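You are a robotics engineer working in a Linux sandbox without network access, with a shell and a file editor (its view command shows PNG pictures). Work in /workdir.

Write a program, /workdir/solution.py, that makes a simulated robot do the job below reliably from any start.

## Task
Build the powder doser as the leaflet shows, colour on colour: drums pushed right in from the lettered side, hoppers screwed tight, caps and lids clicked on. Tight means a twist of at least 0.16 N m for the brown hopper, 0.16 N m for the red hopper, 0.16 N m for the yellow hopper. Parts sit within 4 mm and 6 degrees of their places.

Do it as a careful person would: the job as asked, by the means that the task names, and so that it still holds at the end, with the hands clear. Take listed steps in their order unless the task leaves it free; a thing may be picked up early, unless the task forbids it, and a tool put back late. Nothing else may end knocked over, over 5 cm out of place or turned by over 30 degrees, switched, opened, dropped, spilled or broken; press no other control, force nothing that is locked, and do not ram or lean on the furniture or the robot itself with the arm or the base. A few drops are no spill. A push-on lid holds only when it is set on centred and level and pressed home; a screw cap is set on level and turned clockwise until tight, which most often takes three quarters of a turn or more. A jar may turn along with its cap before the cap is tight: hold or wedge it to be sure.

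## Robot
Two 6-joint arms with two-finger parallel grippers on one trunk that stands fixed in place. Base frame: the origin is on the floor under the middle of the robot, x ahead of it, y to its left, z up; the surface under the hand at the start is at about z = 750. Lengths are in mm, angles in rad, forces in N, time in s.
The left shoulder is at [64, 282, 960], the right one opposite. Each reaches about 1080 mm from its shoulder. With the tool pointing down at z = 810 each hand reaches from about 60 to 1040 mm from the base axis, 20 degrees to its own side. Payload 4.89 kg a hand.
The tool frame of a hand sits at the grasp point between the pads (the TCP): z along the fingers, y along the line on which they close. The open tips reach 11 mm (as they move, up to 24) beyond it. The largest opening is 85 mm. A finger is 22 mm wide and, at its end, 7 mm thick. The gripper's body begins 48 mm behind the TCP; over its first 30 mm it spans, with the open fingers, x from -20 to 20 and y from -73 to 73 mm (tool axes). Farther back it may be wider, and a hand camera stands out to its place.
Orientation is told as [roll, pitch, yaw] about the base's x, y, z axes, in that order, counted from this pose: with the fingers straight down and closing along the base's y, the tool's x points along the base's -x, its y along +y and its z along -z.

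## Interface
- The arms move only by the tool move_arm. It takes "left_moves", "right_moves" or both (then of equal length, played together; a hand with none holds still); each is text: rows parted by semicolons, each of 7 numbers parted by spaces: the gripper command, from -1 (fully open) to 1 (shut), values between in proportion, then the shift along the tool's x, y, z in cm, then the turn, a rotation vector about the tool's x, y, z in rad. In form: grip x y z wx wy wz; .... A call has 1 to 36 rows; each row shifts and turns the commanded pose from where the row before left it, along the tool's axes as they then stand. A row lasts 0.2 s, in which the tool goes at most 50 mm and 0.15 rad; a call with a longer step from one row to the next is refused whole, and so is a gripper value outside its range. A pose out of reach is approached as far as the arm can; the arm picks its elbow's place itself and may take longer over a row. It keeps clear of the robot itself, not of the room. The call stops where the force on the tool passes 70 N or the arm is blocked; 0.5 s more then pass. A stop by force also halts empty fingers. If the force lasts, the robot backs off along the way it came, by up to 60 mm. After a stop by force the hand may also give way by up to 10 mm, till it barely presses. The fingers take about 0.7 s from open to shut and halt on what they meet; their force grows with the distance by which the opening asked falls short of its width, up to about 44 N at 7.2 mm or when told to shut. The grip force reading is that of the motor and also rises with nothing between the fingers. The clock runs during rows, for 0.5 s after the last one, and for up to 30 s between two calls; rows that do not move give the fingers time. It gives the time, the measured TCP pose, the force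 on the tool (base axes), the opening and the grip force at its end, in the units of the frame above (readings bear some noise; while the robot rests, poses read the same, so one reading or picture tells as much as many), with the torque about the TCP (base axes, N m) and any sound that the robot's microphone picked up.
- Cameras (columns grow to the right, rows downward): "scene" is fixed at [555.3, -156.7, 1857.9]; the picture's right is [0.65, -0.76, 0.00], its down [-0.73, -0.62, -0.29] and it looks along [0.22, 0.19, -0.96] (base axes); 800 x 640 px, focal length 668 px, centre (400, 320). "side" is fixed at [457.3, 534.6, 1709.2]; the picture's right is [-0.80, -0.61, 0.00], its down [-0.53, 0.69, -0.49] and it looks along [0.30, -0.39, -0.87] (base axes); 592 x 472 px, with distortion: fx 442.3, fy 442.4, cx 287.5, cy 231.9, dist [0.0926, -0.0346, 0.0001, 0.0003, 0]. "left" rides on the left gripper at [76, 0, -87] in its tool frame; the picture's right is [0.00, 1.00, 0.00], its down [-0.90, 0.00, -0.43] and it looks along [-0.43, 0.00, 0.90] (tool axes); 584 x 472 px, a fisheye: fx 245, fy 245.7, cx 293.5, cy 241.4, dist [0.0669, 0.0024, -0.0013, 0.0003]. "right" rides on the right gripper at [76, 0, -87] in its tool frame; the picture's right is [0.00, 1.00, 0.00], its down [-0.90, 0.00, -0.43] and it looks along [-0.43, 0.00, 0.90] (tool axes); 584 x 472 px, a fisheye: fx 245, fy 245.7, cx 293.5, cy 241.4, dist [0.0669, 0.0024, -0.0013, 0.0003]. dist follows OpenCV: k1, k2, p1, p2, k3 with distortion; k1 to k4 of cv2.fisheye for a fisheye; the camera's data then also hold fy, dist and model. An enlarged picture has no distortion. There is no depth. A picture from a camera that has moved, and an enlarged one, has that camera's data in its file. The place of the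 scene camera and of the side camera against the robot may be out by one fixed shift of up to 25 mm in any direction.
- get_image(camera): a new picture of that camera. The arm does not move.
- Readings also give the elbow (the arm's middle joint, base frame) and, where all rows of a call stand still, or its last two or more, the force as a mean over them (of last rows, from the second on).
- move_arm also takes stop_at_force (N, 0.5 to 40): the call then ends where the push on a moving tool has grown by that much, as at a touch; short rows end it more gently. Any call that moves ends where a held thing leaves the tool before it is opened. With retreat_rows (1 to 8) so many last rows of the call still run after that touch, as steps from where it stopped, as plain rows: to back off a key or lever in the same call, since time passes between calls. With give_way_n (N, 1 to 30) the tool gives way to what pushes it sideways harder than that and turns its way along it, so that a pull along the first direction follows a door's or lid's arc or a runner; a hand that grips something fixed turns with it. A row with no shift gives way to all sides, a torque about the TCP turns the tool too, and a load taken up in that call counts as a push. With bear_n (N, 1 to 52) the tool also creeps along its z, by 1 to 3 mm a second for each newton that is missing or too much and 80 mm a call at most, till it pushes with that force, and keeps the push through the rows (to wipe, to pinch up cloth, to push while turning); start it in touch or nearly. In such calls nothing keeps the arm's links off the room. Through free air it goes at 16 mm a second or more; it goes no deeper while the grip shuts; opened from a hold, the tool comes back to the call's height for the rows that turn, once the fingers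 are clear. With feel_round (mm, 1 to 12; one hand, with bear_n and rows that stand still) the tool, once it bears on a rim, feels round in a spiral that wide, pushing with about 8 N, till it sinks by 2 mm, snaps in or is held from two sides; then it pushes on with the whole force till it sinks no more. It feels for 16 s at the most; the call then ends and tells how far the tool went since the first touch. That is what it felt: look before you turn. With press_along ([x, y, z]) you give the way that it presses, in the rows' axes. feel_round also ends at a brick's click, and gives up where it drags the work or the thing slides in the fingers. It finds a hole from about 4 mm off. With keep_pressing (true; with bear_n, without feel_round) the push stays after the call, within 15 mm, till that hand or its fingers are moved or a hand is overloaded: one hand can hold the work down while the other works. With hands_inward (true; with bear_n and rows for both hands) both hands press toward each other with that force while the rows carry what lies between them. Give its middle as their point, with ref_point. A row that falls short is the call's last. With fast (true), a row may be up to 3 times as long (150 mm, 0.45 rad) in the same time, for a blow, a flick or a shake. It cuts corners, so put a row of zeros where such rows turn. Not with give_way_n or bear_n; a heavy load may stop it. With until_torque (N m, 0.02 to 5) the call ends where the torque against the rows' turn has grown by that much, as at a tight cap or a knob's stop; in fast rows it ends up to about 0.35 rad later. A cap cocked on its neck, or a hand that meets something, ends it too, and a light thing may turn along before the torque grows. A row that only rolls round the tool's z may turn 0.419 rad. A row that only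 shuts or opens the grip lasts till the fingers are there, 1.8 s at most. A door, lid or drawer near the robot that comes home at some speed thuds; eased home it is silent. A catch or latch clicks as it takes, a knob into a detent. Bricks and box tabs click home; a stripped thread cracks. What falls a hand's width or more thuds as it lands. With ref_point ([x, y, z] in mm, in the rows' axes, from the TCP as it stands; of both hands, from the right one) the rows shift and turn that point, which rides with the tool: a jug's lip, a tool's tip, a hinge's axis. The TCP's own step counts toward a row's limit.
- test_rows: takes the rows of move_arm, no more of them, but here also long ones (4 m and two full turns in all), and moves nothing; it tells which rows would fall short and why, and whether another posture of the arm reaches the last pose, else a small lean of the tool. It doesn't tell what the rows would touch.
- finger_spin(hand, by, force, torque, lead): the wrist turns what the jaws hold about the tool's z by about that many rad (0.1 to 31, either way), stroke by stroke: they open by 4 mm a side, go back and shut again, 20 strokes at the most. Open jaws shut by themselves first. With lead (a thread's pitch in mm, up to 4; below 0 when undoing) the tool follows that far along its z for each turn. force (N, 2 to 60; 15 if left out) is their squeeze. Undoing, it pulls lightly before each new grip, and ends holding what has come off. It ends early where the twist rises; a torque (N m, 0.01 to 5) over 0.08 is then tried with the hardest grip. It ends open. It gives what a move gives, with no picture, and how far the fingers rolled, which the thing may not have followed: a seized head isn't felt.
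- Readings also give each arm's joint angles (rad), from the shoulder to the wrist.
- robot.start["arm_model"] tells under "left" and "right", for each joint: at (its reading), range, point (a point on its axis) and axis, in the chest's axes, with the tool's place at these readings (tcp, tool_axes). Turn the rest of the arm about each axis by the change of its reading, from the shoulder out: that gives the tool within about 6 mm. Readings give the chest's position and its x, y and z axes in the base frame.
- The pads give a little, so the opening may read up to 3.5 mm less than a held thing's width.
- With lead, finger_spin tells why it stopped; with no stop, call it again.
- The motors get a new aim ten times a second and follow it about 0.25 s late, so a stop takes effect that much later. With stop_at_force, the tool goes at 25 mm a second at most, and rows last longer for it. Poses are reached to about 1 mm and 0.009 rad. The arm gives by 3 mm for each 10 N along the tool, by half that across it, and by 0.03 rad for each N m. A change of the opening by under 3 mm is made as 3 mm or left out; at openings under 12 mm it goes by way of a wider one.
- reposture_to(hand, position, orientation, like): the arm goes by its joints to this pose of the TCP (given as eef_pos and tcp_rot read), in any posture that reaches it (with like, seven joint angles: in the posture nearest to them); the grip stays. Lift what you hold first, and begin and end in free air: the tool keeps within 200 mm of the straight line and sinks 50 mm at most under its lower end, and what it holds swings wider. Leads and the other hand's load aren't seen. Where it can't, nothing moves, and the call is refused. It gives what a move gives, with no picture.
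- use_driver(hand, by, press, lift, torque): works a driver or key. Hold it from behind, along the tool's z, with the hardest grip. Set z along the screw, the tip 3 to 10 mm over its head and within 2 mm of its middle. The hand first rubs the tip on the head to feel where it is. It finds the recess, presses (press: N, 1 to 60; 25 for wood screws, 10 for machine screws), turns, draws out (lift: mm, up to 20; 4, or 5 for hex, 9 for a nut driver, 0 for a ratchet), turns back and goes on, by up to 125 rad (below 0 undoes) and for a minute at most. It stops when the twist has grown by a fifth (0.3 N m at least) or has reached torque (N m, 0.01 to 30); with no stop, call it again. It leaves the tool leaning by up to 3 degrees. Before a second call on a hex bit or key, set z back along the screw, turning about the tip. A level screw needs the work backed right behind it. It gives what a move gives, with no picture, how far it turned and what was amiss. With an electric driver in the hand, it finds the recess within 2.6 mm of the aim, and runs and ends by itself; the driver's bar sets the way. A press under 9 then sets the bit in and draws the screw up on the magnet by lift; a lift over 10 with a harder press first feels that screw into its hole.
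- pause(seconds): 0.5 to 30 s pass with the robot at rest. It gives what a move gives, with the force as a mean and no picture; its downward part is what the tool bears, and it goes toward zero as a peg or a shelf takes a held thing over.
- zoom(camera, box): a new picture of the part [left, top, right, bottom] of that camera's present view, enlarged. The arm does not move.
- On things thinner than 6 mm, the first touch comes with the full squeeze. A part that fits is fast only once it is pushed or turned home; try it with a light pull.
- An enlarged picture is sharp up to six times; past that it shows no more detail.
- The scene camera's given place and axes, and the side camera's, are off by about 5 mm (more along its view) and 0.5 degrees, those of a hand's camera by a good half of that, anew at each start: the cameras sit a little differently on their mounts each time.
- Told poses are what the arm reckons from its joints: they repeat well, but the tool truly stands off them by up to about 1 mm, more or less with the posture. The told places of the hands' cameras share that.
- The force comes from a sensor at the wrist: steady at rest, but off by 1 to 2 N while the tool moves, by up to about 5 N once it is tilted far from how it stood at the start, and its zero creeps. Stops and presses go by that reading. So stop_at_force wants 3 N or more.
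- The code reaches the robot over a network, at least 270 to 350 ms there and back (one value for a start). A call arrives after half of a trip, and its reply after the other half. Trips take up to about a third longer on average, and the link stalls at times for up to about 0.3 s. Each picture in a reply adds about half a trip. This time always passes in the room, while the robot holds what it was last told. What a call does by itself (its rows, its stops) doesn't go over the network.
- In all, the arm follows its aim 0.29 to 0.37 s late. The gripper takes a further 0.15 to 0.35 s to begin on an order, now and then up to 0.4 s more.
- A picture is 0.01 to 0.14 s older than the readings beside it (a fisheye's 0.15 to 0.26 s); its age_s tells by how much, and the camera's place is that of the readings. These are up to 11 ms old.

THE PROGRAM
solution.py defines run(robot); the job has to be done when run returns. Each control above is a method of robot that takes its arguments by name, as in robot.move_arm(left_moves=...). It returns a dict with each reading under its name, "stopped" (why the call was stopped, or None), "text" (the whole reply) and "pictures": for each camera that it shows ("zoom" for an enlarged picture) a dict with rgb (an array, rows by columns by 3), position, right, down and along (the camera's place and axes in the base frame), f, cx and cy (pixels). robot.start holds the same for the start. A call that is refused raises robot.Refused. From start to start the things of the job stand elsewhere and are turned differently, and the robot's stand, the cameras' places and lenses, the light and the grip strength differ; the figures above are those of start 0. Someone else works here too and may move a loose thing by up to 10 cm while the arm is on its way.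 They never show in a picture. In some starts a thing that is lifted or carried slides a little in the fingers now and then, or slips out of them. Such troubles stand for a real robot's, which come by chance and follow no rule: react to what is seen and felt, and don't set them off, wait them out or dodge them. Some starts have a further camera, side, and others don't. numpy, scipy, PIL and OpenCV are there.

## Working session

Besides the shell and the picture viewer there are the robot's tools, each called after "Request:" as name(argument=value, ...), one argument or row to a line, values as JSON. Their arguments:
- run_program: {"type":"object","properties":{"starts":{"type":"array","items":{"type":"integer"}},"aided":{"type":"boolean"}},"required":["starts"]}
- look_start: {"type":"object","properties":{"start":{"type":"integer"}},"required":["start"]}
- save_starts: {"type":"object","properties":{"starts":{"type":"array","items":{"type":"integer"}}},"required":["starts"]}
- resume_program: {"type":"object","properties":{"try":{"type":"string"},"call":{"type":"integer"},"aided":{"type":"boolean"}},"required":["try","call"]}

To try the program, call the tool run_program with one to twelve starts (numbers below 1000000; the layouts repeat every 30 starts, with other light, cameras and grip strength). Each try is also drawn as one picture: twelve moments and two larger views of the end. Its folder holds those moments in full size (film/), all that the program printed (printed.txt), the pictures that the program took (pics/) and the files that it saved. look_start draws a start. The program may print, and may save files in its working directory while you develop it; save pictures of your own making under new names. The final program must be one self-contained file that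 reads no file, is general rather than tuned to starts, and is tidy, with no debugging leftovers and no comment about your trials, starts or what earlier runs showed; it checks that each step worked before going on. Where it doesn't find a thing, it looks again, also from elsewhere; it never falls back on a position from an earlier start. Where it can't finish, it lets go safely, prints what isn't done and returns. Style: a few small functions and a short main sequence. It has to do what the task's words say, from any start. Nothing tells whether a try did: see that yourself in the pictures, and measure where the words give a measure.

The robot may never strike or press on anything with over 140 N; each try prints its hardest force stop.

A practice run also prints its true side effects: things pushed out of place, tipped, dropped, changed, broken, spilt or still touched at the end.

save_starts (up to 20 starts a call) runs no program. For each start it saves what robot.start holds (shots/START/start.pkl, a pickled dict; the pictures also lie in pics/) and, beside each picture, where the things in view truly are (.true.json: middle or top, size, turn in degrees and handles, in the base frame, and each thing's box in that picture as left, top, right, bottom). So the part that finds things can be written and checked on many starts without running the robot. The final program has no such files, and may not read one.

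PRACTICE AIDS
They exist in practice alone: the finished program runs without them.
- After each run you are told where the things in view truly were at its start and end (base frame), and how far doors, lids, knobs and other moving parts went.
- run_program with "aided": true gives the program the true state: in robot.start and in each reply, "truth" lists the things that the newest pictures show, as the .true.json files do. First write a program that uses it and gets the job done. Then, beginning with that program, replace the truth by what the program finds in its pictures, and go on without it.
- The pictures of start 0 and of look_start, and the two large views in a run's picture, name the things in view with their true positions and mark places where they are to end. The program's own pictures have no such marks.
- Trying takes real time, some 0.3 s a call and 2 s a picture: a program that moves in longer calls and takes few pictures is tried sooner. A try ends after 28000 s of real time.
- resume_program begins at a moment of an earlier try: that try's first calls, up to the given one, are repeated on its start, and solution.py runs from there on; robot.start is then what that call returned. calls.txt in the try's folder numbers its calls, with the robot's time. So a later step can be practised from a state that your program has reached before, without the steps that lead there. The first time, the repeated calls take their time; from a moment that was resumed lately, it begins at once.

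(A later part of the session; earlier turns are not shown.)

```bash
cd /workdir; cat dev/src/30_arm.py
```

```text
# ---------------------------------------------------------------- arms

BASE = np.array([60.0, 420.0, 960.0])
UPPER_ARM, FOREARM, WRIST_ASIDE, WRIST_OUT, HAND = 425.0, 392.0, 134.0, 100.0, 242.0
WIDEST, SLACK = 85.0, 11.0
EYE = np.array([76.0, 0.0, -87.0])  # about where the camera rides on the gripper
SPRING = 0.3  # how far the arm gives for each newton


class Mishap(Exception):
    """Something did not go as planned."""


def tip(gap):
    """How far the fingertips stand beyond the TCP at this opening."""
    return np.sqrt(57.5 ** 2 - (gap / 2 - 5.5) ** 2) - 32.5


def hand_boxes(gap):
    """The gripper as boxes (low corner, high corner) in the tool frame; the fingers come first."""
    y, z = gap / 2, tip(gap)
    finger = np.array([[(-11, y, z - 37.5), (11, y + 7, z)],
                       [(-7.5, y + 7, z - 38), (7.5, y + 15, z - 6.5)],
                       [(-19.5, y, -62), (19.5, y + 18, z - 37.5)],
                       [(-15, y + 18, -62), (15, y + 33, z - 42)]])
    body = [[(-20, -42, -100), (20, 42, -48)], [(-15, -73, -95), (15, 73, -58)],
            [(-56, -38, -125), (38, 38, -82)], [(38, -16, -125), (98, 16, -82)]]
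    return np.vstack([finger, np.sort(finger * [1, -1, 1], 1), body])


def swept_boxes(width):
    """The room that the gripper takes while it closes on, or lets go of, something of this width."""
    shut, ajar = hand_boxes(width), hand_boxes(min(width + SLACK, WIDEST) if width else 0)
    return np.stack([np.minimum(shut, ajar)[:, 0], np.maximum(shut, ajar)[:, 1]], 1)


def fouls(points, width):
    """Whether the gripper would meet any of these points (tool frame) on its way to a grip."""
    low, high = swept_boxes(width + 1.5).transpose(1, 0, 2)[:, :, None]
    return bool(((points > low - [1.5, 0, 999]) & (points < high + [1.5, 0, 1.5])).all(-1).any())


def grasps(points, width):
    """Whether both pads would reach well over the widest place of these points (tool frame)."""
    x, y, z = points.T
    between = y[(abs(x) < 8) & (abs(z - tip(width) + 20) < 17.5)]
    return min(between.max(initial=0), -between.min(initial=0)) > width / 2 - 0.15


@cache
def hand_points(width):
    """Points along the edges and over the ends of the gripper's boxes."""
    points = []
    for i, (low, high) in enumerate(swept_boxes(width)):
        axes = [np.linspace(a, b, int((b - a) / (5 if i in (0, 1, 4, 5) else 14)) + 2) for a, b in zip(low, high)]
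        p = grid(*axes)
        points.append(p[(p[:, 2] == high[2]) | (np.sum((p == low) | (p == high), 1) >= 2)])
    return np.vstack(points)


def lean(tools):
    return angle_between(tools[..., :3, 2], -Z)


def aimed(yaw, tilt=0.0, toward=0.0):
    """The tool pointing down, turned by `yaw`, then leant so that it points toward a heading."""
    return turn([np.sin(toward), -np.cos(toward), 0], tilt) @ turn(Z, yaw) @ pose(R=DOWN)


def fingertip(aims, point, push):
    """Tool poses, turned like the aims, that bring the edge of the shut fingertips leading a push to a point."""
    edges = np.clip(100 * aims[:, :3, 0] @ push, -11, 11)
    return np.array([pose(point) @ aim @ shift(-edge, 0, -tip(0)) for aim, edge in zip(aims, edges)])


class Posture:
    """The arm's joints for tool poses, and the strain of getting there (inf: out of reach)."""

    def __init__(self, side, tools):
        mirror = np.array([1, side, 1])
        along, across = tools[..., :3, 2] * mirror, tools[..., :3, 0] * mirror
        wrist = tools[..., :3, 3] * mirror - BASE - HAND * along
        span = np.maximum(np.hypot(wrist[..., 0], wrist[..., 1]), WRIST_ASIDE + 1)
        swing = heading(wrist) + np.arcsin(WRIST_ASIDE / span)
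        out = np.stack([np.cos(swing), np.sin(swing), 0 * swing], -1)
        aside = np.cross(Z, out)
        spindle = unit(np.cross(along, aside))
        knuckle = wrist - WRIST_OUT * spindle + WRIST_ASIDE * aside
        ahead, up = np.sum(knuckle * out, -1), knuckle[..., 2]
        cosine = (ahead ** 2 + up ** 2 - UPPER_ARM ** 2 - FOREARM ** 2) / (2 * UPPER_ARM * FOREARM)
        bend = np.arccos(np.clip(cosine, -1, 1))
        lift = np.arctan2(ahead, up) - np.arctan2(FOREARM * np.sin(bend), UPPER_ARM + FOREARM * np.cos(bend))
        elbow = UPPER_ARM * (np.sin(lift)[..., None] * out + np.cos(lift)[..., None] * Z)
        self.neutral = -spindle * mirror
        self.roll = side * np.arctan2(np.sum(np.cross(spindle, across) * along, -1), -np.sum(spindle * across, -1))
        sideways = np.abs(np.sum(along * aside, -1))
        fine = (bend > 0.22) & (bend < 2.7) & (ahead > 130) & (sideways < 0.93) & (np.abs(self.roll) < 2.95)
        strain = 3 * np.maximum(0.6 - bend, 0) + 0.04 * self.roll ** 2 + 5 * np.maximum(sideways - 0.75, 0)
        self.strain = np.where(fine, strain, np.inf)
        links = [wrist + 105 * along, wrist + 50 * along, wrist, wrist - WRIST_OUT * spindle, knuckle]
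        links += [knuckle + t * (elbow - knuckle) for t in (0.2, 0.4, 0.6, 0.8, 1.0)]
        self.links = (np.stack(links, -2) + BASE) * mirror
        self.radii = np.array([42, 45, 60, 60, 62, 48, 48, 48, 48, 70])


class Arm:
    """One arm with its gripper and camera; remembers the latest readings."""

    def __init__(self, robot, name):
        self.robot, self.name, self.side = robot, name, 1 if name == "left" else -1
        self.load = self.grip = self.other = None  # the part held, the tool's pose in its frame, the other arm
        self.opening, self.width, self.staying, self.snaps = WIDEST, 0.0, False, 0
        self.rest = pose((430, 520 * self.side, 1050), DOWN)
        self.read(robot.start)
        self.lens = robot.start["pictures"][name]
        self.camera = Camera(inv(self.pose) @ camera_pose(self.lens))

    def read(self, reply):
        told = {key[len(self.name) + 1:]: value for key, value in reply.items() if key.startswith(self.name + "_")}
        self.pose = pose(told["eef_pos"], Rotation.from_euler("xyz", told["tcp_rot"]).as_matrix() @ DOWN)
        self.force, self.gap, self.stopped = np.array(told["wrist_force"]), told["finger_gap"], reply["stopped"] or ""
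        self.snaps += any("heard" in row and "snap" in row for row in reply["text"].splitlines())
        if self.load:
            self.load.pose = self.pose @ inv(self.grip)
            if self.gap < 4:
                lost, self.load = self.load, None
                raise Mishap(f"the {lost} slipped out of the fingers")

    def posture(self, tools):
        return Posture(self.side, tools)

    def play(self, steps, **options):
        """Plays steps, each a pose relative to the one before; false if the robot stopped early."""
        grip = 1 - 2 * self.opening / WIDEST
        rows = [" ".join(f"{v:.5f}" for v in (grip, *step[:3, 3] / 10, *rotvec(step))) for step in steps]
        for first in range(0, len(rows), 36):
            self.read(self.robot.move_arm(**{self.name + "_moves": ";".join(rows[first:first + 36])}, **options))
            if "left the tool" in self.stopped:
                self.read(self.robot.pause(seconds=1))
                raise Mishap(f"something slipped in the {self.name} hand")
            if self.stopped:
                return False
        return True

    def between(self, a, b, fractions):
        """Poses on the straight way from a to b, with the wrist rolling within its range."""
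        t = np.asarray(fractions)[:, None]
        way = np.tile(np.eye(4), (len(t), 1, 1))
        way[:, :3, 3] = a[:3, 3] * (1 - t) + b[:3, 3] * t
        way[:, :3, 2] = along = unit(a[:3, 2] * (1 - t) + b[:3, 2] * t)
        roll = self.posture(a).roll * (1 - t) + self.posture(b).roll * t
        way[:, :3, 0] = Rotation.from_rotvec(-along * roll).apply(self.posture(way).neutral)
        way[:, :3, 1] = np.cross(along, way[:, :3, 0])
        return way

    def move(self, *goals, step=45.0, **options):
        """Goes through the goals in straight lines, by at most `step` a row, and eases to a halt."""
        way = [self.pose]
        for goal in goals:
            fine = [way[-1], *self.between(way[-1], goal, np.linspace(0, 1, 21)[1:])]
            hops = inv(fine[:-1]) @ fine[1:]
            rows = 20 * max(norm(hops[:, :3, 3], axis=1).max() / step, norm(rotvec(hops), axis=1).max() / 0.14)
            count = max(1, int(np.ceil(rows)))
            ticks = np.arange(1.0, count + 1)
            if goal is goals[-1] and rows * step > 12 and step > 6:
                ticks = np.r_[ticks[:-1], count - 0.25, count - 0.04, count]
            way += list(self.between(way[-1], goal, ticks / count))
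        return self.play(inv(way[:-1]) @ way[1:], **options)

    def go(self, *goals, **options):
        """A move that is meant to get through; a short one with a load is made warily."""
        if self.load and norm((self.pose - goals[-1])[:3, 3]) < 60 and len(goals) == 1:
            options.update(stop_at_force=15)
        if not self.move(*goals, **options) or norm((self.pose - goals[-1])[:3, 3]) > 20:
            raise Mishap(f"the {self.name} arm was held up ({self.stopped or 'out of reach'})")

    def settle(self, goal):
        """Goes to a nearby goal and takes up what error is left."""
        for _ in range(2):
            if stride(self.pose, goal) > 1.1:
                self.go(goal, step=15)

    def feel(self, goal, force, step=1.5):
        """Creeps toward a goal and eases off at a touch; true if it touched."""
        start, before = self.pose, self.force
        if self.move(goal, step=step, stop_at_force=force):
            return False
        back = unit((start - goal)[:3, 3])
        self.move(pose(back * np.clip(SPRING * ((self.force - before) @ back - 2), 0, 8)) @ self.pose, step=5)
        return True

    def wriggle(self, way):
        """Bears along a way and feels round in a spiral, till what it holds sinks in."""
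        self.play([np.eye(4)] * 3, bear_n=10, feel_round=3, press_along=(way @ self.pose[:3, :3]).tolist())

    def jaws(self, opening):
        self.opening = float(np.clip(opening, 0, WIDEST))
        self.play([np.eye(4)] * 2)

    def foresee(self, tool):
        """A blank view, as the hand camera would have it past its load from this pose."""
        axes = dict(zip(("right", "down", "along", "position"), (tool @ self.camera.told)[:3].T))
        view = View({"rgb": np.zeros((200, 200, 3)), "f": 90, "cx": 100, "cy": 100, **axes}, self.camera, self.gap)
        return view.behind([(self.load.solid, tool @ inv(self.grip))])

    def picture(self, points, margin=12.0):
        """An enlarged picture from the hand camera that takes in these points."""
        p = apply(inv(self.pose @ self.camera.mount), points)
        slopes = np.clip(p[:, :2] / np.maximum(p[:, 2:], 1), -1.4, 1.4)
        middle = (slopes.max(0) + slopes.min(0)) / 2
        half = max(np.ptp(slopes, axis=0).max() / 2 + margin / np.median(p[:, 2]), 0.2)
        rim = middle + half * np.array([(-1, -1), (-1, 1), (1, -1), (1, 1)])
        off = norm(rim, axis=1, keepdims=True)
        angle = np.arctan(off)
        bent = angle * np.polyval([*self.lens["dist"][::-1], 1], angle ** 2)
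        pixels = rim / off * bent * self.lens["f"] + [self.lens["cx"], self.lens["cy"]]
        box = np.clip([*pixels.min(0), *pixels.max(0)], 0, self.lens["rgb"].shape[1::-1] * 2)
        picture = self.robot.zoom(camera=self.name, box=[int(round(v)) for v in box])["pictures"]["zoom"]
        return View(picture, self.camera, self.gap)
```

```bash
cd /workdir; cat dev/src/60_handling.py
```

```text
# ---------------------------------------------------------------- choosing grips

REGRASP = 2.5


def stance_efforts(kind, grips, widths):
    """The effort of holding a part by each grip (columns) while it lies on a bare table in each stance (rows)."""
    tools = kind.stances[:, None, None] @ np.array(kind.spins)[:, None] @ grips
    low = np.zeros(tools.shape[:-2])
    for width in np.unique(widths):
        corners = np.vstack([grid(*box.T) for box in swept_boxes(width)])
        for stance, row in zip(tools, low):
            row[:, widths == width] = (stance[:, widths == width, 2] @ np.c_[corners, np.ones(len(corners))].T).min(-1)
    return np.where((low > 1) & (lean(tools) < 1), lean(tools) ** 2 + 0.6 * (low < 2.4), np.inf).min(1)


def seat_efforts(bench, arm, part, grips, widths):
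    """The effort of seating a part, for each of its seatings (rows) and each grip (columns)."""
    tools = part.goal(part.kind.proud) @ part.kind.seatings[:, None] @ grips
    cost = effort(bench, arm, tools, widths, bench.relief(part))
    if part.kind is DRUM:
        wrists = tools[..., :3, 3] - 200 * tools[..., :3, 2]
        cost += (np.maximum(arm.side * (bench.bridge.middle[1] - wrists[..., 1]) - 20, 0) / 15) ** 2
        cost[1:] += 12 if part.tries == TRIES else 1.5  # pocket up, unless that has led to trouble
    return cost


def pick_efforts(bench, arm, part):
    grips, widths, drawbacks = part.kind.grips
    tools = part.pose @ np.array(part.kind.spins)[:, None] @ grips
    return effort(bench, arm, tools, widths, bench.relief(part)) + drawbacks


def plan(bench, part):
    """The first grip on the cheapest way to a part's seat; the costs of going on, by stance and by next grip."""
    (grips, widths, drawbacks), landings = part.kind.grips, part.kind.landings
    seats = np.array([seat_efforts(bench, arm, part, grips, widths).min(0) for arm in bench.arms])
    stances = stance_efforts(part.kind, grips, widths)
    detours, tipping = np.inf, landings != np.arange(len(landings))
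    for _ in range(3):
        sequels = drawbacks + np.minimum(seats.min(0), detours)
        onward = REGRASP + tipping + (stances + sequels).min(1)[landings]
        detours = (stances + onward[:, None]).min(0)
    picks = np.array([pick_efforts(bench, arm, part) for arm in bench.arms])
    return bench.easiest(picks + np.minimum(seats, detours)[:, None]), onward, sequels


def regrip_efforts(bench, kind, stance, places, sequels):
    """How much harder than from the best of them it is to go on with a part from each of these places."""
    (grips, widths, _), relief = kind.grips, bench.relief()
    best = np.argsort(stance_efforts(kind, grips, widths)[stance] + sequels)[:16]
    holds = np.array(kind.spins)[:, None] @ grips[best]
    tools = places[:, None] @ holds[lean(places[0] @ holds).argmin(0), range(len(best))]
    cost = np.min([effort(bench, arm, tools, widths[best], relief) + sequels[best] for arm in bench.arms], (0, 2))
    return np.clip(np.minimum(cost, 99) - min(cost.min(), 99), 0, 6)


# ---------------------------------------------------------------- picking and placing

SLIDES = np.array([*(shift(x) for x in (0, 5, -5, 10, -10)), *(shift(z=z) for z in (-5, 5, 10, 15, 20, 26, 32)),
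                   *(shift(z=14) @ turn(Y, a) @ shift(z=-14) for a in (0.15, -0.15, 0.3, -0.3, 0.5, -0.5))])
HOPS = np.array([[(0, 0), (1.5, 0), (-1.5, 0)], [(0, 0), (0, 1.5), (0, -1.5)], [(2, 2), (-2, 0), (1, -2)]])


def reach_for(bench, arm, part, grip, opening, clear=CLEAR):
    """Brings the fingers to a pose in a part's frame, after a last look at the part."""
    arm.opening = min(opening, WIDEST)
    travel(bench, arm, part.pose @ grip @ shift(z=-clear))
    glance(bench, arm, part, (part.pose @ grip)[:3, 3])
    tool = part.pose @ grip
    arm.settle(tool @ shift(z=5 - clear))
    if arm.feel(tool, 5, step=4):
        bench.shunned.append(tool)
        raise Mishap(f"the fingers met something on their way to the {part}")
    arm.settle(tool)


def clasp(arm, part, width):
    arm.jaws(0)
    if not -3 < arm.gap - width < 1.5:
        raise Mishap(f"the fingers missed the {part} and shut to {arm.gap:.0f} mm")


def weigh_up(arm, view):
    """Measures how the load sits between the fingers; marks it as doubted if the picture leaves that open."""
    part, T, tied = arm.load, arm.load.pose, springs((0.1, 3, 0.1), (30, 1, 30), arm.pose[:3, :3])
    for _ in range(2):
        T, share = best_fit(part.solid, arm.pose @ SLIDES @ inv(arm.pose) @ T, [view], stiffness=tied)
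        if share > 0.6:
            break
    clear = share > 0.45 - 0.06 * min(part.misgivings, 2)
    if clear:
        part.pose, arm.grip = T, inv(T) @ arm.pose
    part.doubted = not clear or abs(arm.gap - arm.width) > 3


def vouch(arm, view):
    """Goes on only with a load whose place between the fingers is known."""
    weigh_up(arm, view)
    if arm.load.doubted:
        arm.load.misgivings += 1
        raise Mishap(f"the {arm.load} has shifted in the fingers")


def lift(bench, arm):
    """Raises the load: out of its seat if it sticks there, or else edging away from what may overhang it."""
    part = arm.load
    if part.engaged:
        move = pose((part.kind.lead + 6 - part.errors()[0]) * part.way_out)
    else:
        relief, hull = bench.relief(), part.hull[::3]
        moves = np.array([shift(z=14), *(shift(20 * np.cos(a), 20 * np.sin(a), 14) for a in around(8))])
        points = np.vstack([hull, apply(arm.pose, hand_points(arm.width))])
        crowding = (relief.grown(20)[Relief.cells(apply(moves, hull))] > hull[:, 2].max()).mean(1)
        risk = relief.risk(apply(moves, points)) + relief.risk(apply((moves + np.eye(4)) / 2, points + 2 * Z))
        strain = np.minimum(arm.posture(shift(z=28) @ moves @ arm.pose).strain, 10)
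        move = moves[np.argmin(risk + strain + 10 * crowding + 0.3 * moves[:, :2, 3].any(1))]
    arm.go(move @ arm.pose, step=8)
    arm.go(shift(z=28) @ arm.pose, step=15)


def pick(bench, part, side, spin, index):
    """Takes a part up by one of its grips; gives the arm that holds it."""
    arm, (grips, widths, _) = bench.arms[side], part.kind.grips
    grip, width = part.kind.spins[spin] @ grips[index], float(widths[index])
    reach_for(bench, arm, part, grip, width + SLACK)
    clasp(arm, part, width)
    arm.load, arm.grip, arm.width, part.built = part, grip, width, False
    taken = arm.pose
    lift(bench, arm)
    vouch(arm, arm.picture(part.hull))
    if apply(inv(arm.grip) - inv(grip), part.solid.middle)[2] > 12:
        arm.feel(taken, 4, step=3)
        let_go(arm)
        raise Mishap(f"the {part} was sliding out of the fingers")
    return arm


def let_go(arm):
    """Opens the fingers a little and draws them back."""
    arm.load, arm.staying = None, False
    arm.jaws(max(arm.gap + SLACK * (arm.opening < arm.gap - 1), arm.opening))
    arm.move(arm.pose @ shift(z=-CLEAR), step=20)


def free_spots(bench, part):
    """The best few places on bare table in front of the plinth."""
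    free = bench.bare & (bench.heights(part).grown(4) == 0)
    room = cv2.distanceTransform(free.astype(np.uint8), cv2.DIST_L2, 5) * Relief.CELL
    offsets = grid(range(-280, -110, 20), range(-200, 201, 25))
    spots = np.c_[bench.plinth.middle[:2] + offsets, np.full(len(offsets), TABLE)]
    cost = np.maximum(100 - room[Relief.cells(spots)], 0) + 0.1 * norm(spots[:, :2] - (600, 0), axis=1)
    return spots[np.argsort(cost)[:12:3]]


def set_down(bench, arm, stance=None, sequels=None):
    """Sets the load down on a free spot: in a given stance or the easiest, or failing that just as it is held."""
    part, kind, relief = arm.load, arm.load.kind, bench.relief()
    stance = stance_efforts(kind, arm.grip[None], np.array([arm.width])).argmin() if stance is None else stance
    spins = kind.stances[stance] @ kind.spins
    attitudes = spins[lean(spins @ arm.grip).argmin()], kind.grounded(part.pose)
    places = np.array([pose(spot) @ T @ U for U, spot, T in product(attitudes, free_spots(bench, part), ROUND)])
    cost = effort(bench, arm, places @ arm.grip, arm.width, relief) + np.repeat([0, 10], len(places) // 2)
    cost += np.maximum(relief.depth(apply(places, part.solid.hull[::3]), 10) - 1, 0)
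    cost += (norm(rotvec(inv(part.pose) @ places), axis=1) * part.solid.radius / 250) ** 2
    if sequels is not None:
        cost[:len(cost) // 2] += regrip_efforts(bench, kind, stance, places[:len(cost) // 2], sequels)
    tool = places[bench.easiest(cost)] @ arm.grip
    travel(bench, arm, shift(z=50) @ tool)
    if not (arm.feel(shift(z=10) @ tool, 6, step=4) or arm.feel(shift(z=-12) @ tool, 4)):
        bench.shunned.append(tool)
        raise Mishap(f"nothing bears the {part} there")
    let_go(arm)


def fetch(bench, part):
    """Takes a part up in a grip that suits its seat, setting it down and taking it anew where that is needed."""
    for _ in range(5):
        choice, onward, sequels = plan(bench, part)
        arm = pick(bench, part, *choice)
        held = arm.grip[None], np.array([arm.width])
        detours = stance_efforts(part.kind, *held)[:, 0] + onward
        if seat_efforts(bench, arm, part, *held).min() < min(detours.min(), WORST):
            return arm
        set_down(bench, arm, detours.argmin(), sequels)
        locate(bench, part)
    raise Mishap(f"no grip on the {part} suits its seat")


def steady(bench, worker, tool):
    """Brings one hand near a pose, and has the other hold the far end of the bridge, below the cap there."""
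    travel(bench, worker, tool @ shift(z=-CLEAR))
    arm, inward = worker.other, worker.side * QUARTER
    cap = next(part for part in bench.parts if part.kind is CAP and part.station * arm.side > 0)
    cap.pose = pose(cap.pose[:3, 3], bench.bridge.pose[:3, :3])
    worker.staying = True
    try:
        reach_for(bench, arm, cap, shift(z=-13.5) @ aimed(inward, 0.4, inward) @ shift(z=-tip(56)), 72)
    finally:
        worker.staying = False
    arm.staying = True
    clasp(arm, bench.bridge, 56)


def round_seat(part, points):
    return points[norm(points - part.goal()[:3, 3], axis=1) < 75 + part.solid.radius / 2]


def outlook(bench, arm, tool):
    """A pose near this one from which the camera sees the load's host past the gripper and the load."""
    part, host, relief = arm.load, arm.load.host, bench.relief()
    tools = np.array([pose(offset) @ tool for offset in grid((0, -75, 75, 150), [0], (0, 70))])
    cost = effort(bench, arm, tools, arm.width, relief, 10) + norm((tools - tool)[:, :3, 3], axis=1) / 250
    cost += relief.risk(apply(tools @ inv(arm.grip), part.solid.hull[::5]))
    for k, T in enumerate(tools):
        view = arm.foresee(T)
        edges = apply(host.pose, host.solid.seen_edges(apply(inv(host.pose), view.eye))[0])
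        cost[k] += 0.5 / (view.sees(round_seat(part, edges)).mean() + 0.05)
    return tools[np.argmin(cost)]


def line_up(bench, arm, views):
    """Measures the load and its host in one picture, taken from where the hand stands."""
    part, host = arm.load, arm.load.host
    view = arm.picture(np.vstack([part.hull, round_seat(part, host.hull)]))
    vouch(arm, view)
    views.append(screened(bench, host, view))
    if not refit(bench, host, views):
        raise Mishap(f"the {host} is not where it was")


def join(bench, arm):
    """Sets the load into its seat, trying round the measured place until it goes in, and lets go."""
    part, kind, snaps = arm.load, arm.load.kind, arm.snaps
    spin = kind.seatings[bench.easiest(seat_efforts(bench, arm, part, arm.grip[None], arm.width))[0]]
    across = part.host.pose[:3, [2, 1] if kind is DRUM else [0, 1]]

    def tool(out, hop=(0, 0)):
        high = 1.5 * (kind is DRUM) * Z  # a drum that comes in high lifts its housing, one that comes in low jams
        return pose(across @ hop + high) @ part.goal(out) @ spin @ arm.grip

    def sunk():
        return part.errors()[0] < kind.proud + min(3.0, (kind.lead - kind.proud) / 2)

    first = outlook(bench, arm, tool(kind.lead + 35))
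    if kind is DRUM:
        steady(bench, arm, first)
    for hops in HOPS:
        views = []
        travel(bench, arm, first)
        line_up(bench, arm, views)
        if stride(arm.pose, tool(kind.lead + 25)) > 30:
            travel(bench, arm, tool(kind.lead + 25))
        arm.go(tool(kind.lead + 8), step=20)
        line_up(bench, arm, views)
        for hop in hops:
            arm.settle(tool(kind.lead + 3, hop))
            arm.feel(tool(kind.proud - 3 * (kind is not DRUM), hop), 4 if kind is DRUM else 6, step=1.3)
            if not sunk() and kind is not DRUM:
                arm.wriggle(-part.way_out)
            elif not sunk() and part.errors()[0] < kind.lead - 6:
                arm.feel(tool(kind.proud, hop), 6, step=1.3)
            if sunk() or kind is HOPPER:  # a hopper is judged by sight, as drawing it off may lift its housing
                part.built, part.fast = True, not kind.proud or (kind in (CAP, LID) and arm.snaps > snaps)
                return let_go(arm)
            arm.go(pose(part.way_out * (kind.lead + 4 - part.errors()[0])) @ arm.pose, step=10)
    raise Mishap(f"the {part} does not go in")
```

```bash
cd /workdir; cat dev/src/55_bench.py
```

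```text
# ---------------------------------------------------------------- getting about

CLEAR = 50.0  # how far the hand stands off before and after a touch
WORST = 25.0


class Bench:
    """The table with the kit on it, and the two arms that work there."""

    def __init__(self, robot):
        self.arms = left, right = Arm(robot, "left"), Arm(robot, "right")
        left.other, right.other = right, left
        self.parts, self.refusal = kit(), robot.Refused
        self.plinth, self.bridge = (part for part in self.parts if part.kind in (PLINTH, BRIDGE))
        self.ground, self.bare = np.full(Relief.SHAPE, TABLE, np.float32), np.zeros(Relief.SHAPE, bool)
        self.area = np.array([(420.0, -660.0), (1160.0, 660.0)])  # where on the table parts may lie
        self.origin = None  # where the plinth was first seen
        self.shunned = []  # tool poses at which the hand met something
        self.troubles = 0  # mishaps since the hands were last free
        self.refusals = 0  # times that no safe way was found since a part was last done

    def others(self, *parts):
        return [part for part in self.parts if part.pose is not None and part not in parts]

    def heights(self, *without):
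        """The heights of the parts that lie about or are built in."""
        hulls = [part.hull for part in self.others(*without, *(arm.load for arm in self.arms))]
        return Relief.of(np.vstack([np.zeros(3), *hulls]))

    def relief(self, *without):
        """The heights of everything; while they leave no way, thin streaks are taken for false matches."""
        ground = cv2.morphologyEx(self.ground, cv2.MORPH_OPEN, np.ones((7, 7))) if self.refusals else self.ground
        return Relief(np.maximum(ground, self.heights(*without).heights))

    def arm_near(self, point):
        return self.arms[int(point[1] < 0)]

    def guests(self, part):
        return [guest for guest in self.parts if guest.host is part and guest.built]

    def put(self, part, T):
        """Notes a part's pose; what is built on it goes along."""
        for guest in self.guests(part):
            self.put(guest, T @ inv(part.pose) @ guest.pose)
        part.pose = T

    def easiest(self, cost):
        """The index of the least cost.  Where that stays too high, a tighter way is tried, by touch."""
        if np.min(cost) > WORST * (1 + (self.refusals > 1)):
            self.refusals += 1
            raise Mishap("there is no safe way to get at it")
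        return np.unravel_index(np.argmin(cost), np.shape(cost))


def links_depth(posture, relief):
    return relief.depth(posture.links - posture.radii[:, None] * Z, 40)


def effort(bench, arm, tools, widths, relief, clear=CLEAR):
    """How unwelcome it is to bring the hand to each of these poses and away again (inf: impossible)."""
    efforts, steep = np.full(tools.shape[:-2], np.inf), lean(tools) < 1.15
    tools, widths = tools[steep], np.broadcast_to(widths, steep.shape)[steep]
    postures = arm.posture(np.array([tools, tools @ shift(z=-clear), shift(z=0.8 * clear) @ tools]))
    cost = (postures.strain + np.maximum(links_depth(postures, relief), 0) / 5).max(0)
    cost += lean(tools) ** 2 + (np.maximum(-arm.side * tools[:, 1, 3], 0) / 250) ** 2
    for shunned in bench.shunned:
        cost += 2.0 * (norm((tools - shunned)[:, :3] @ [[60, 0], [0, 0], [0, 60], [1, 1]], axis=(1, 2)) < 40)
    cost[cost > 8] = np.inf
    for width in np.unique(widths):
        points = np.vstack([hand_points(float(width)), hand_points(float(width))[::3] - 30 * Z])
        open_ = np.flatnonzero(np.isfinite(cost) & (widths == width))
        for batch in np.array_split(open_, len(open_) // 150 + 1):
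            cost[batch] += relief.risk(apply(tools[batch], points))
    efforts[steep] = cost
    return efforts


def route_cost(arm, route, points, relief):
    way = [arm.between(a, b, spaced(0, 1, 30 / max(stride(a, b), 1))) for a, b in zip(route, route[1:])]
    weights = np.concatenate([np.full(len(w), stride(a, b) / len(w)) for w, a, b in zip(way, route, route[1:])])
    way = np.vstack(way)
    posture, swept = arm.posture(way), apply(way, points)
    depths = relief.depth(swept, 20) + 20, 10 * (relief.depth(swept, 4) + 3), 5 * links_depth(posture, relief)
    return weights @ (1 + np.minimum(posture.strain, 1000) + np.maximum(depths, 0).sum(0) / 2)


def travel(bench, arm, goal):
    """Takes the hand and its load to a goal, over and round what stands in the way."""
    if not arm.other.staying and stride(arm.other.pose, arm.other.rest) > 30 and goal is not arm.rest:
        travel(bench, arm.other, arm.other.rest)
    relief, points = bench.relief(), hand_points(float(round(max(arm.gap, arm.opening))))[::2]
    if arm.load:
        load = apply(inv(arm.grip), arm.load.solid.hull[::7])
        points = np.vstack([points, load, load + 35 * Z] if arm.load.doubted else [points, load])
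    ends = arm.pose, goal
    routes = [[arm.pose, *(shift(min(near - T[0, 3], 0), 0, max(high - T[2, 3], 0)) @ T for T in ends), goal]
              for near, high in product((2000, 860, 740, 600), (0, 900, 950, 1000, 1060, 1130))]
    route = min(routes, key=lambda route: route_cost(arm, route, points, relief))
    corners = [T for T, after in zip(route[1:], route[2:]) if min(stride(T, after), stride(T, arm.pose)) > 1]
    arm.go(*corners, goal, step=20 if any(part.doubted and part.built for part in bench.parts) else 45)


# ---------------------------------------------------------------- finding the parts

AIMS = np.array([aimed(yaw, *tilt) for yaw in around(12)
                 for tilt in [(0, 0), *product((0.3, 0.6, 0.85), (-1.4, -0.7, 0, 0.7, 1.4))]])
SURE, FAIR, POOR = 0.52, 0.42, 0.33  # degrees of trust
# Stations of the hand (x, y, z, forward lean): over the whole table, and close together before its tall back row.
OVERVIEW = [(x, y, 1050, forward) for row, (x, forward) in enumerate(((560, 0), (690, 0), (800, 0.15), (900, 0.45)))
            for y in (525, 375, 225, 75)[::(-1) ** row]]
SKYLINE = [(x, y - stagger, z, forward) for y in range(525, 100, -100)
           for x, stagger, z, forward in ((830, 0, 1100, 0.4), (900, 50, 1050, 0.45), (800, 50, 1050, 0.3))]


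def window(arm, half, up):
    """Two points that span a square window of the hand camera's view."""
    return apply(arm.pose @ arm.camera.mount, 100 * np.array([(half, half - up, 1), (-half, -half - up, 1)]))


def facing(arm, aims, point, distance, ahead):
    """Tool poses that have a point in the camera's sight; `ahead` moves it toward the fingers' line."""
    mount = arm.camera.mount
    return pose(point) @ aims @ pose(-mount[:3, 3] - distance * unit(mount[:3, 2] + ahead * Z))


def withdraw(bench):
    for arm in bench.arms:
        arm.opening = WIDEST
        travel(bench, arm, arm.rest)
    return True


def tour(bench, stations, offset=0.0):
    """Pictures from these stations, each arm taking its own side of the table."""
    views = []
    withdraw(bench)
    for arm, (x, y, z, forward) in product(bench.arms, stations):
        tilt = np.array([forward, arm.side * max(y - 225, 0) / 1200])
        travel(bench, arm, shift(x - offset, arm.side * (y - offset), z) @ aimed(0, norm(tilt), heading(tilt)))
        views.append(arm.picture(window(arm, 0.58, 0.16), 0))
    return views


def adjust_camera(bench, arm, views):
    """Calibrates an arm's camera on the plinth."""
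    plinth = bench.plinth
    views = [v for v in views if v.camera is arm.camera and v.sees(plinth.hull).mean() > 0.3]
    for yaw in (0, 1.4, 0.7, -0.7, -1.4):
        aims = np.array([aimed(yaw, tilt, -0.4 * arm.side) for tilt in np.arange(0.35 * (abs(yaw) == 0.7), 1, 0.1)])
        tools = facing(arm, aims, plinth.middle + 60 * arm.side * Y, 240, 1)
        tool = tools[np.argmin(np.maximum(arm.posture(tools).strain, 0.6))]
        travel(bench, arm, tool)
        views.append(arm.picture(window(arm, 0.42, 0.2), 0))
    plinth.pose = calibrate(arm.camera, plinth.solid, plinth.pose, views)
    arm.go(shift(z=100) @ arm.pose, arm.rest)


def unexplained(bench, part, T):
    """Whether a sighting of a part lies clear of the other parts."""
    hull, middle = apply(T, part.solid.hull), apply(T, part.solid.middle)
    buried = bench.heights(part).grown(4)[Relief.cells(hull)] > hull[:, 2] - 1
    return buried.mean() < 0.2 and all(norm(other.middle - middle) > 20 for other in bench.others(part))


def survey(bench):
    """Finds all parts, and charts what else stands on the table."""
    for offset in (0, 40):
        views = tour(bench, OVERVIEW, offset)
        for arm in bench.arms:
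            arm.camera.balance([view for view in views if view.camera is arm.camera])
        found = sightings(PLINTH, bench.plinth.paint, views, bench.area, 1)
        if found and found[0][0] > 0.2:
            break
    else:
        raise Mishap("the plinth is not to be seen")
    guesses = [laid_flat(found[0][1]) @ shift(y=y) for y in sorted(STATIONS.values(), key=abs)]
    bench.plinth.pose, _ = best_fit(PLINTH.solid, guesses, views, reaches=(8, 5, 3, 2), stiffness=FLAT)
    bench.origin = bench.plinth.middle
    bench.area[0, 0] = max(bench.area[0, 0], bench.origin[0] - 345)
    for arm in bench.arms:
        adjust_camera(bench, arm, views)
    views = [view.behind([]) for view in views]
    for kind in (BRIDGE, POST, CUP, HOUSING, HOPPER, LID, DRUM, CAP):
        for paint in dict.fromkeys(part.paint for part in bench.parts if part.kind is kind):
            alike = sorted((p for p in bench.parts if (p.kind, p.paint) == (kind, paint)), key=lambda p: p.station)
            found = sightings(kind, paint, views, bench.area, len(alike), partial(unexplained, bench, alike[0]))
            for part, T in zip(alike, sorted((T for _, T in found[:len(alike)]), key=lambda T: T[1, 3])):
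                part.pose = T
    views = [view.behind([]) for view in views]
    bench.ground, bench.bare = chart(views, tour(bench, SKYLINE), bench.others())
    return True


def look(bench, arm, point, radius, earlier):
    """A picture of a ball of space, from a side that the earlier ones have not shown."""
    relief, distance = bench.relief(), 170 + 0.9 * radius
    tools = facing(arm, AIMS, point, distance, 0.3)
    rays = unit((tools @ arm.camera.mount)[:, :3, 3] - point)
    sight = point + rays[:, None] * np.linspace(min(radius, 60), distance, 20)[:, None]
    cost = effort(bench, arm, tools, WIDEST, relief, 10) + 4 * (angle_between(rays, Z) - 0.55) ** 2
    cost += np.clip(relief.depth(sight, 4) / 10, 0, 3) + 0.1 * abs(arm.posture(tools).roll - arm.posture(arm.pose).roll)
    cost += sum(3 * np.exp(-(angle_between(rays, view.eye - point) / 0.6) ** 2) for view in earlier)
    arm.opening = WIDEST
    travel(bench, arm, tools[bench.easiest(cost)])
    return arm.picture(point + radius * Solid.OUTLOOKS)


def screened(bench, part, view):
    """The view, knowing of the other parts that may hide some of this one."""
    sight = np.linspace(part.middle, view.eye, 12)
    return view.behind([(other.solid, other.pose) for other in bench.others(part)
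                        if norm(sight - other.middle, axis=1).min() < other.solid.radius + part.solid.radius])


def refit(bench, part, views):
    """Corrects the pose of a part that has stayed where it was; false if the views do not bear that out."""
    guess = levelled(part.pose, part.solid.middle) if part.home else part.pose
    if part.built and len(support(part.solid, guess, views)) < 70:
        return True
    swayed = [shift(x) @ guess for x in (-3.5, 3.5) if part.built and part.host]
    resting = springs((0.1, 0.1, 10), (300, 300, 1 + part.built * (part.solid.radius / 40) ** 4))
    T, _ = best_fit(part.solid, [guess, *swayed], views, reaches=(4, 2.5, 1.5, 1, 0.7), stiffness=resting)
    part.doubted = trust(part, T, views) < POOR or stride(T, guess) > 12
    if not part.doubted:
        part.pose = T
    return not part.doubted


def glance(bench, arm, part, spot):
    """Takes a last look at a part round one spot of it, from where the hand stands."""
    hull = part.hull[norm(part.hull - spot, axis=1) < 110]
    if not refit(bench, part, [screened(bench, part, arm.picture(hull))]):
        raise Mishap(f"the {part} is not where it was")


def bore_contrast(T, views):
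    """How much a housing's bore, if it were there, stands out from the face round it; nan if that face is unseen."""
    y, z = grid(range(-16, 17, 2), range(-14, 15, 2)).T
    points = apply(T, np.c_[np.full(len(y), -21.8), y, z + 17])
    terms, found = np.c_[np.hypot(y, z) < 10.5, y ** 0, y, z, y * y, z * z, y * z], []
    for view in views:
        seen = view.sees(points)
        if seen.mean() > 0.8 and angle_between(points.mean(0) - view.eye, T[:3, 0]) < 1.45:
            shades = np.log(view.colours(points).sum(1) + 0.05)
            found.append(np.linalg.lstsq(terms[seen], shades[seen], rcond=None)[0][0])
    return abs(np.mean(found)) if found else np.nan


def likeliest_twin(bench, part, T, views):
    """The twin of a pose that the views speak for, and whether they tell it from the others."""
    if part.kind is not HOUSING:
        rivals = [T @ twin for twin in part.kind.twins if norm(rotvec(twin)) > 0.8]
        merits = [merit(part.solid, part.paint, U, views) for U in [T] + rivals]
        return T, merits[0] > 1.03 * max(merits[1:], default=0)
    twins = sorted((T @ twin for twin in part.kind.twins), key=lambda U: stride(U, part.pose))
    if bench.guests(part):
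        return twins[0], True
    contrasts = np.nan_to_num([bore_contrast(U, views) for U in twins], nan=0.09)
    return twins[contrasts.argmax()], contrasts.max() > 0.12 or np.sort(contrasts)[-2] < 0.06


def examine(bench, part):
    """Looks closely at the place where a part is thought to be; gives the trust in the best pose there, and that."""
    arm, views = bench.arm_near(part.middle), []
    while len(views) < 4:
        views.append(look(bench, arm, part.middle, part.solid.radius + part.built * part.kind.proud, views))
        if len(views) < 2:
            continue
        if part.built and part.host:
            refit(bench, part.host, [screened(bench, part.host, view) for view in views])
        seen = [screened(bench, part, view) for view in views]
        T, _ = best_fit(part.solid, [part.pose, *part.berths], seen)
        if part.built and trust(part, T, seen) > SURE and (part.done or part.kind is not HOUSING):
            break
        _, T = (polish if part.built else reconsider)(part.kind, part.paint, T, seen)
        T, plain = likeliest_twin(bench, part, T, seen)
        if trust(part, T, seen) < POOR or plain:
            break
    return trust(part, T, seen), T


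def search(bench, part):
    """Places where a missing part may be: first round where it was, then all over the table."""
    find = partial(sightings, part.kind, part.paint, plausible=partial(unexplained, bench, part))
    if part.pose is not None:
        point, views = np.r_[part.middle[:2], PLAN_HEIGHT], []
        for _ in range(4):
            views.append(look(bench, bench.arm_near(point), point, 140 + part.solid.radius / 3, views))
        yield find(views, np.clip(point[:2] + [[-145], [145]], *bench.area), 2)
    yield find(tour(bench, OVERVIEW, 40), bench.area, 3)


def hunt(bench, part, score, best):
    """Looks for a place that suits a part better than the best so far; gives the trust in the winner, and that."""
    before = part.pose
    for places in search(bench, part):
        for guess in [T for rating, T in places[:3] if rating > 0.1]:
            part.pose = guess
            try:
                rival, T = examine(bench, part)
            finally:
                part.pose = before
            if rival > max(score, FAIR):
                score, best = rival, T
            if score > SURE:
                break
        if score > (SURE if part.doubted or part.tries < TRIES else FAIR):
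            break
    return score, best


def locate(bench, part):
    """Finds out just where a part is."""
    score, T = (0, None) if part.pose is None else examine(bench, part)
    if score < (FAIR if part.built else SURE):
        score, T = hunt(bench, part, score, T)
    part.doubted = score < POOR
    if part.doubted:
        raise Mishap(f"the {part} is not to be seen")
    if part.host and part.built and not part.at(T).entered:
        if bench.guests(part):
            part.doubted = True
            raise Mishap(f"the {part} has come loose under other parts")
        part.built = part.done = False
    bench.put(part, T)
    if not (part.built and part.host):
        under = Relief.of(part.hull).grown(8) > 0
        bench.ground[under] = np.minimum(bench.ground[under], max(part.hull[:, 2].min(), TABLE))
    return True


def relocate(bench, part):
    """Finds a part anew, beginning with the plinth and going up through its hosts."""
    if part.host:
        relocate(bench, part.host)
    locate(bench, part)
```

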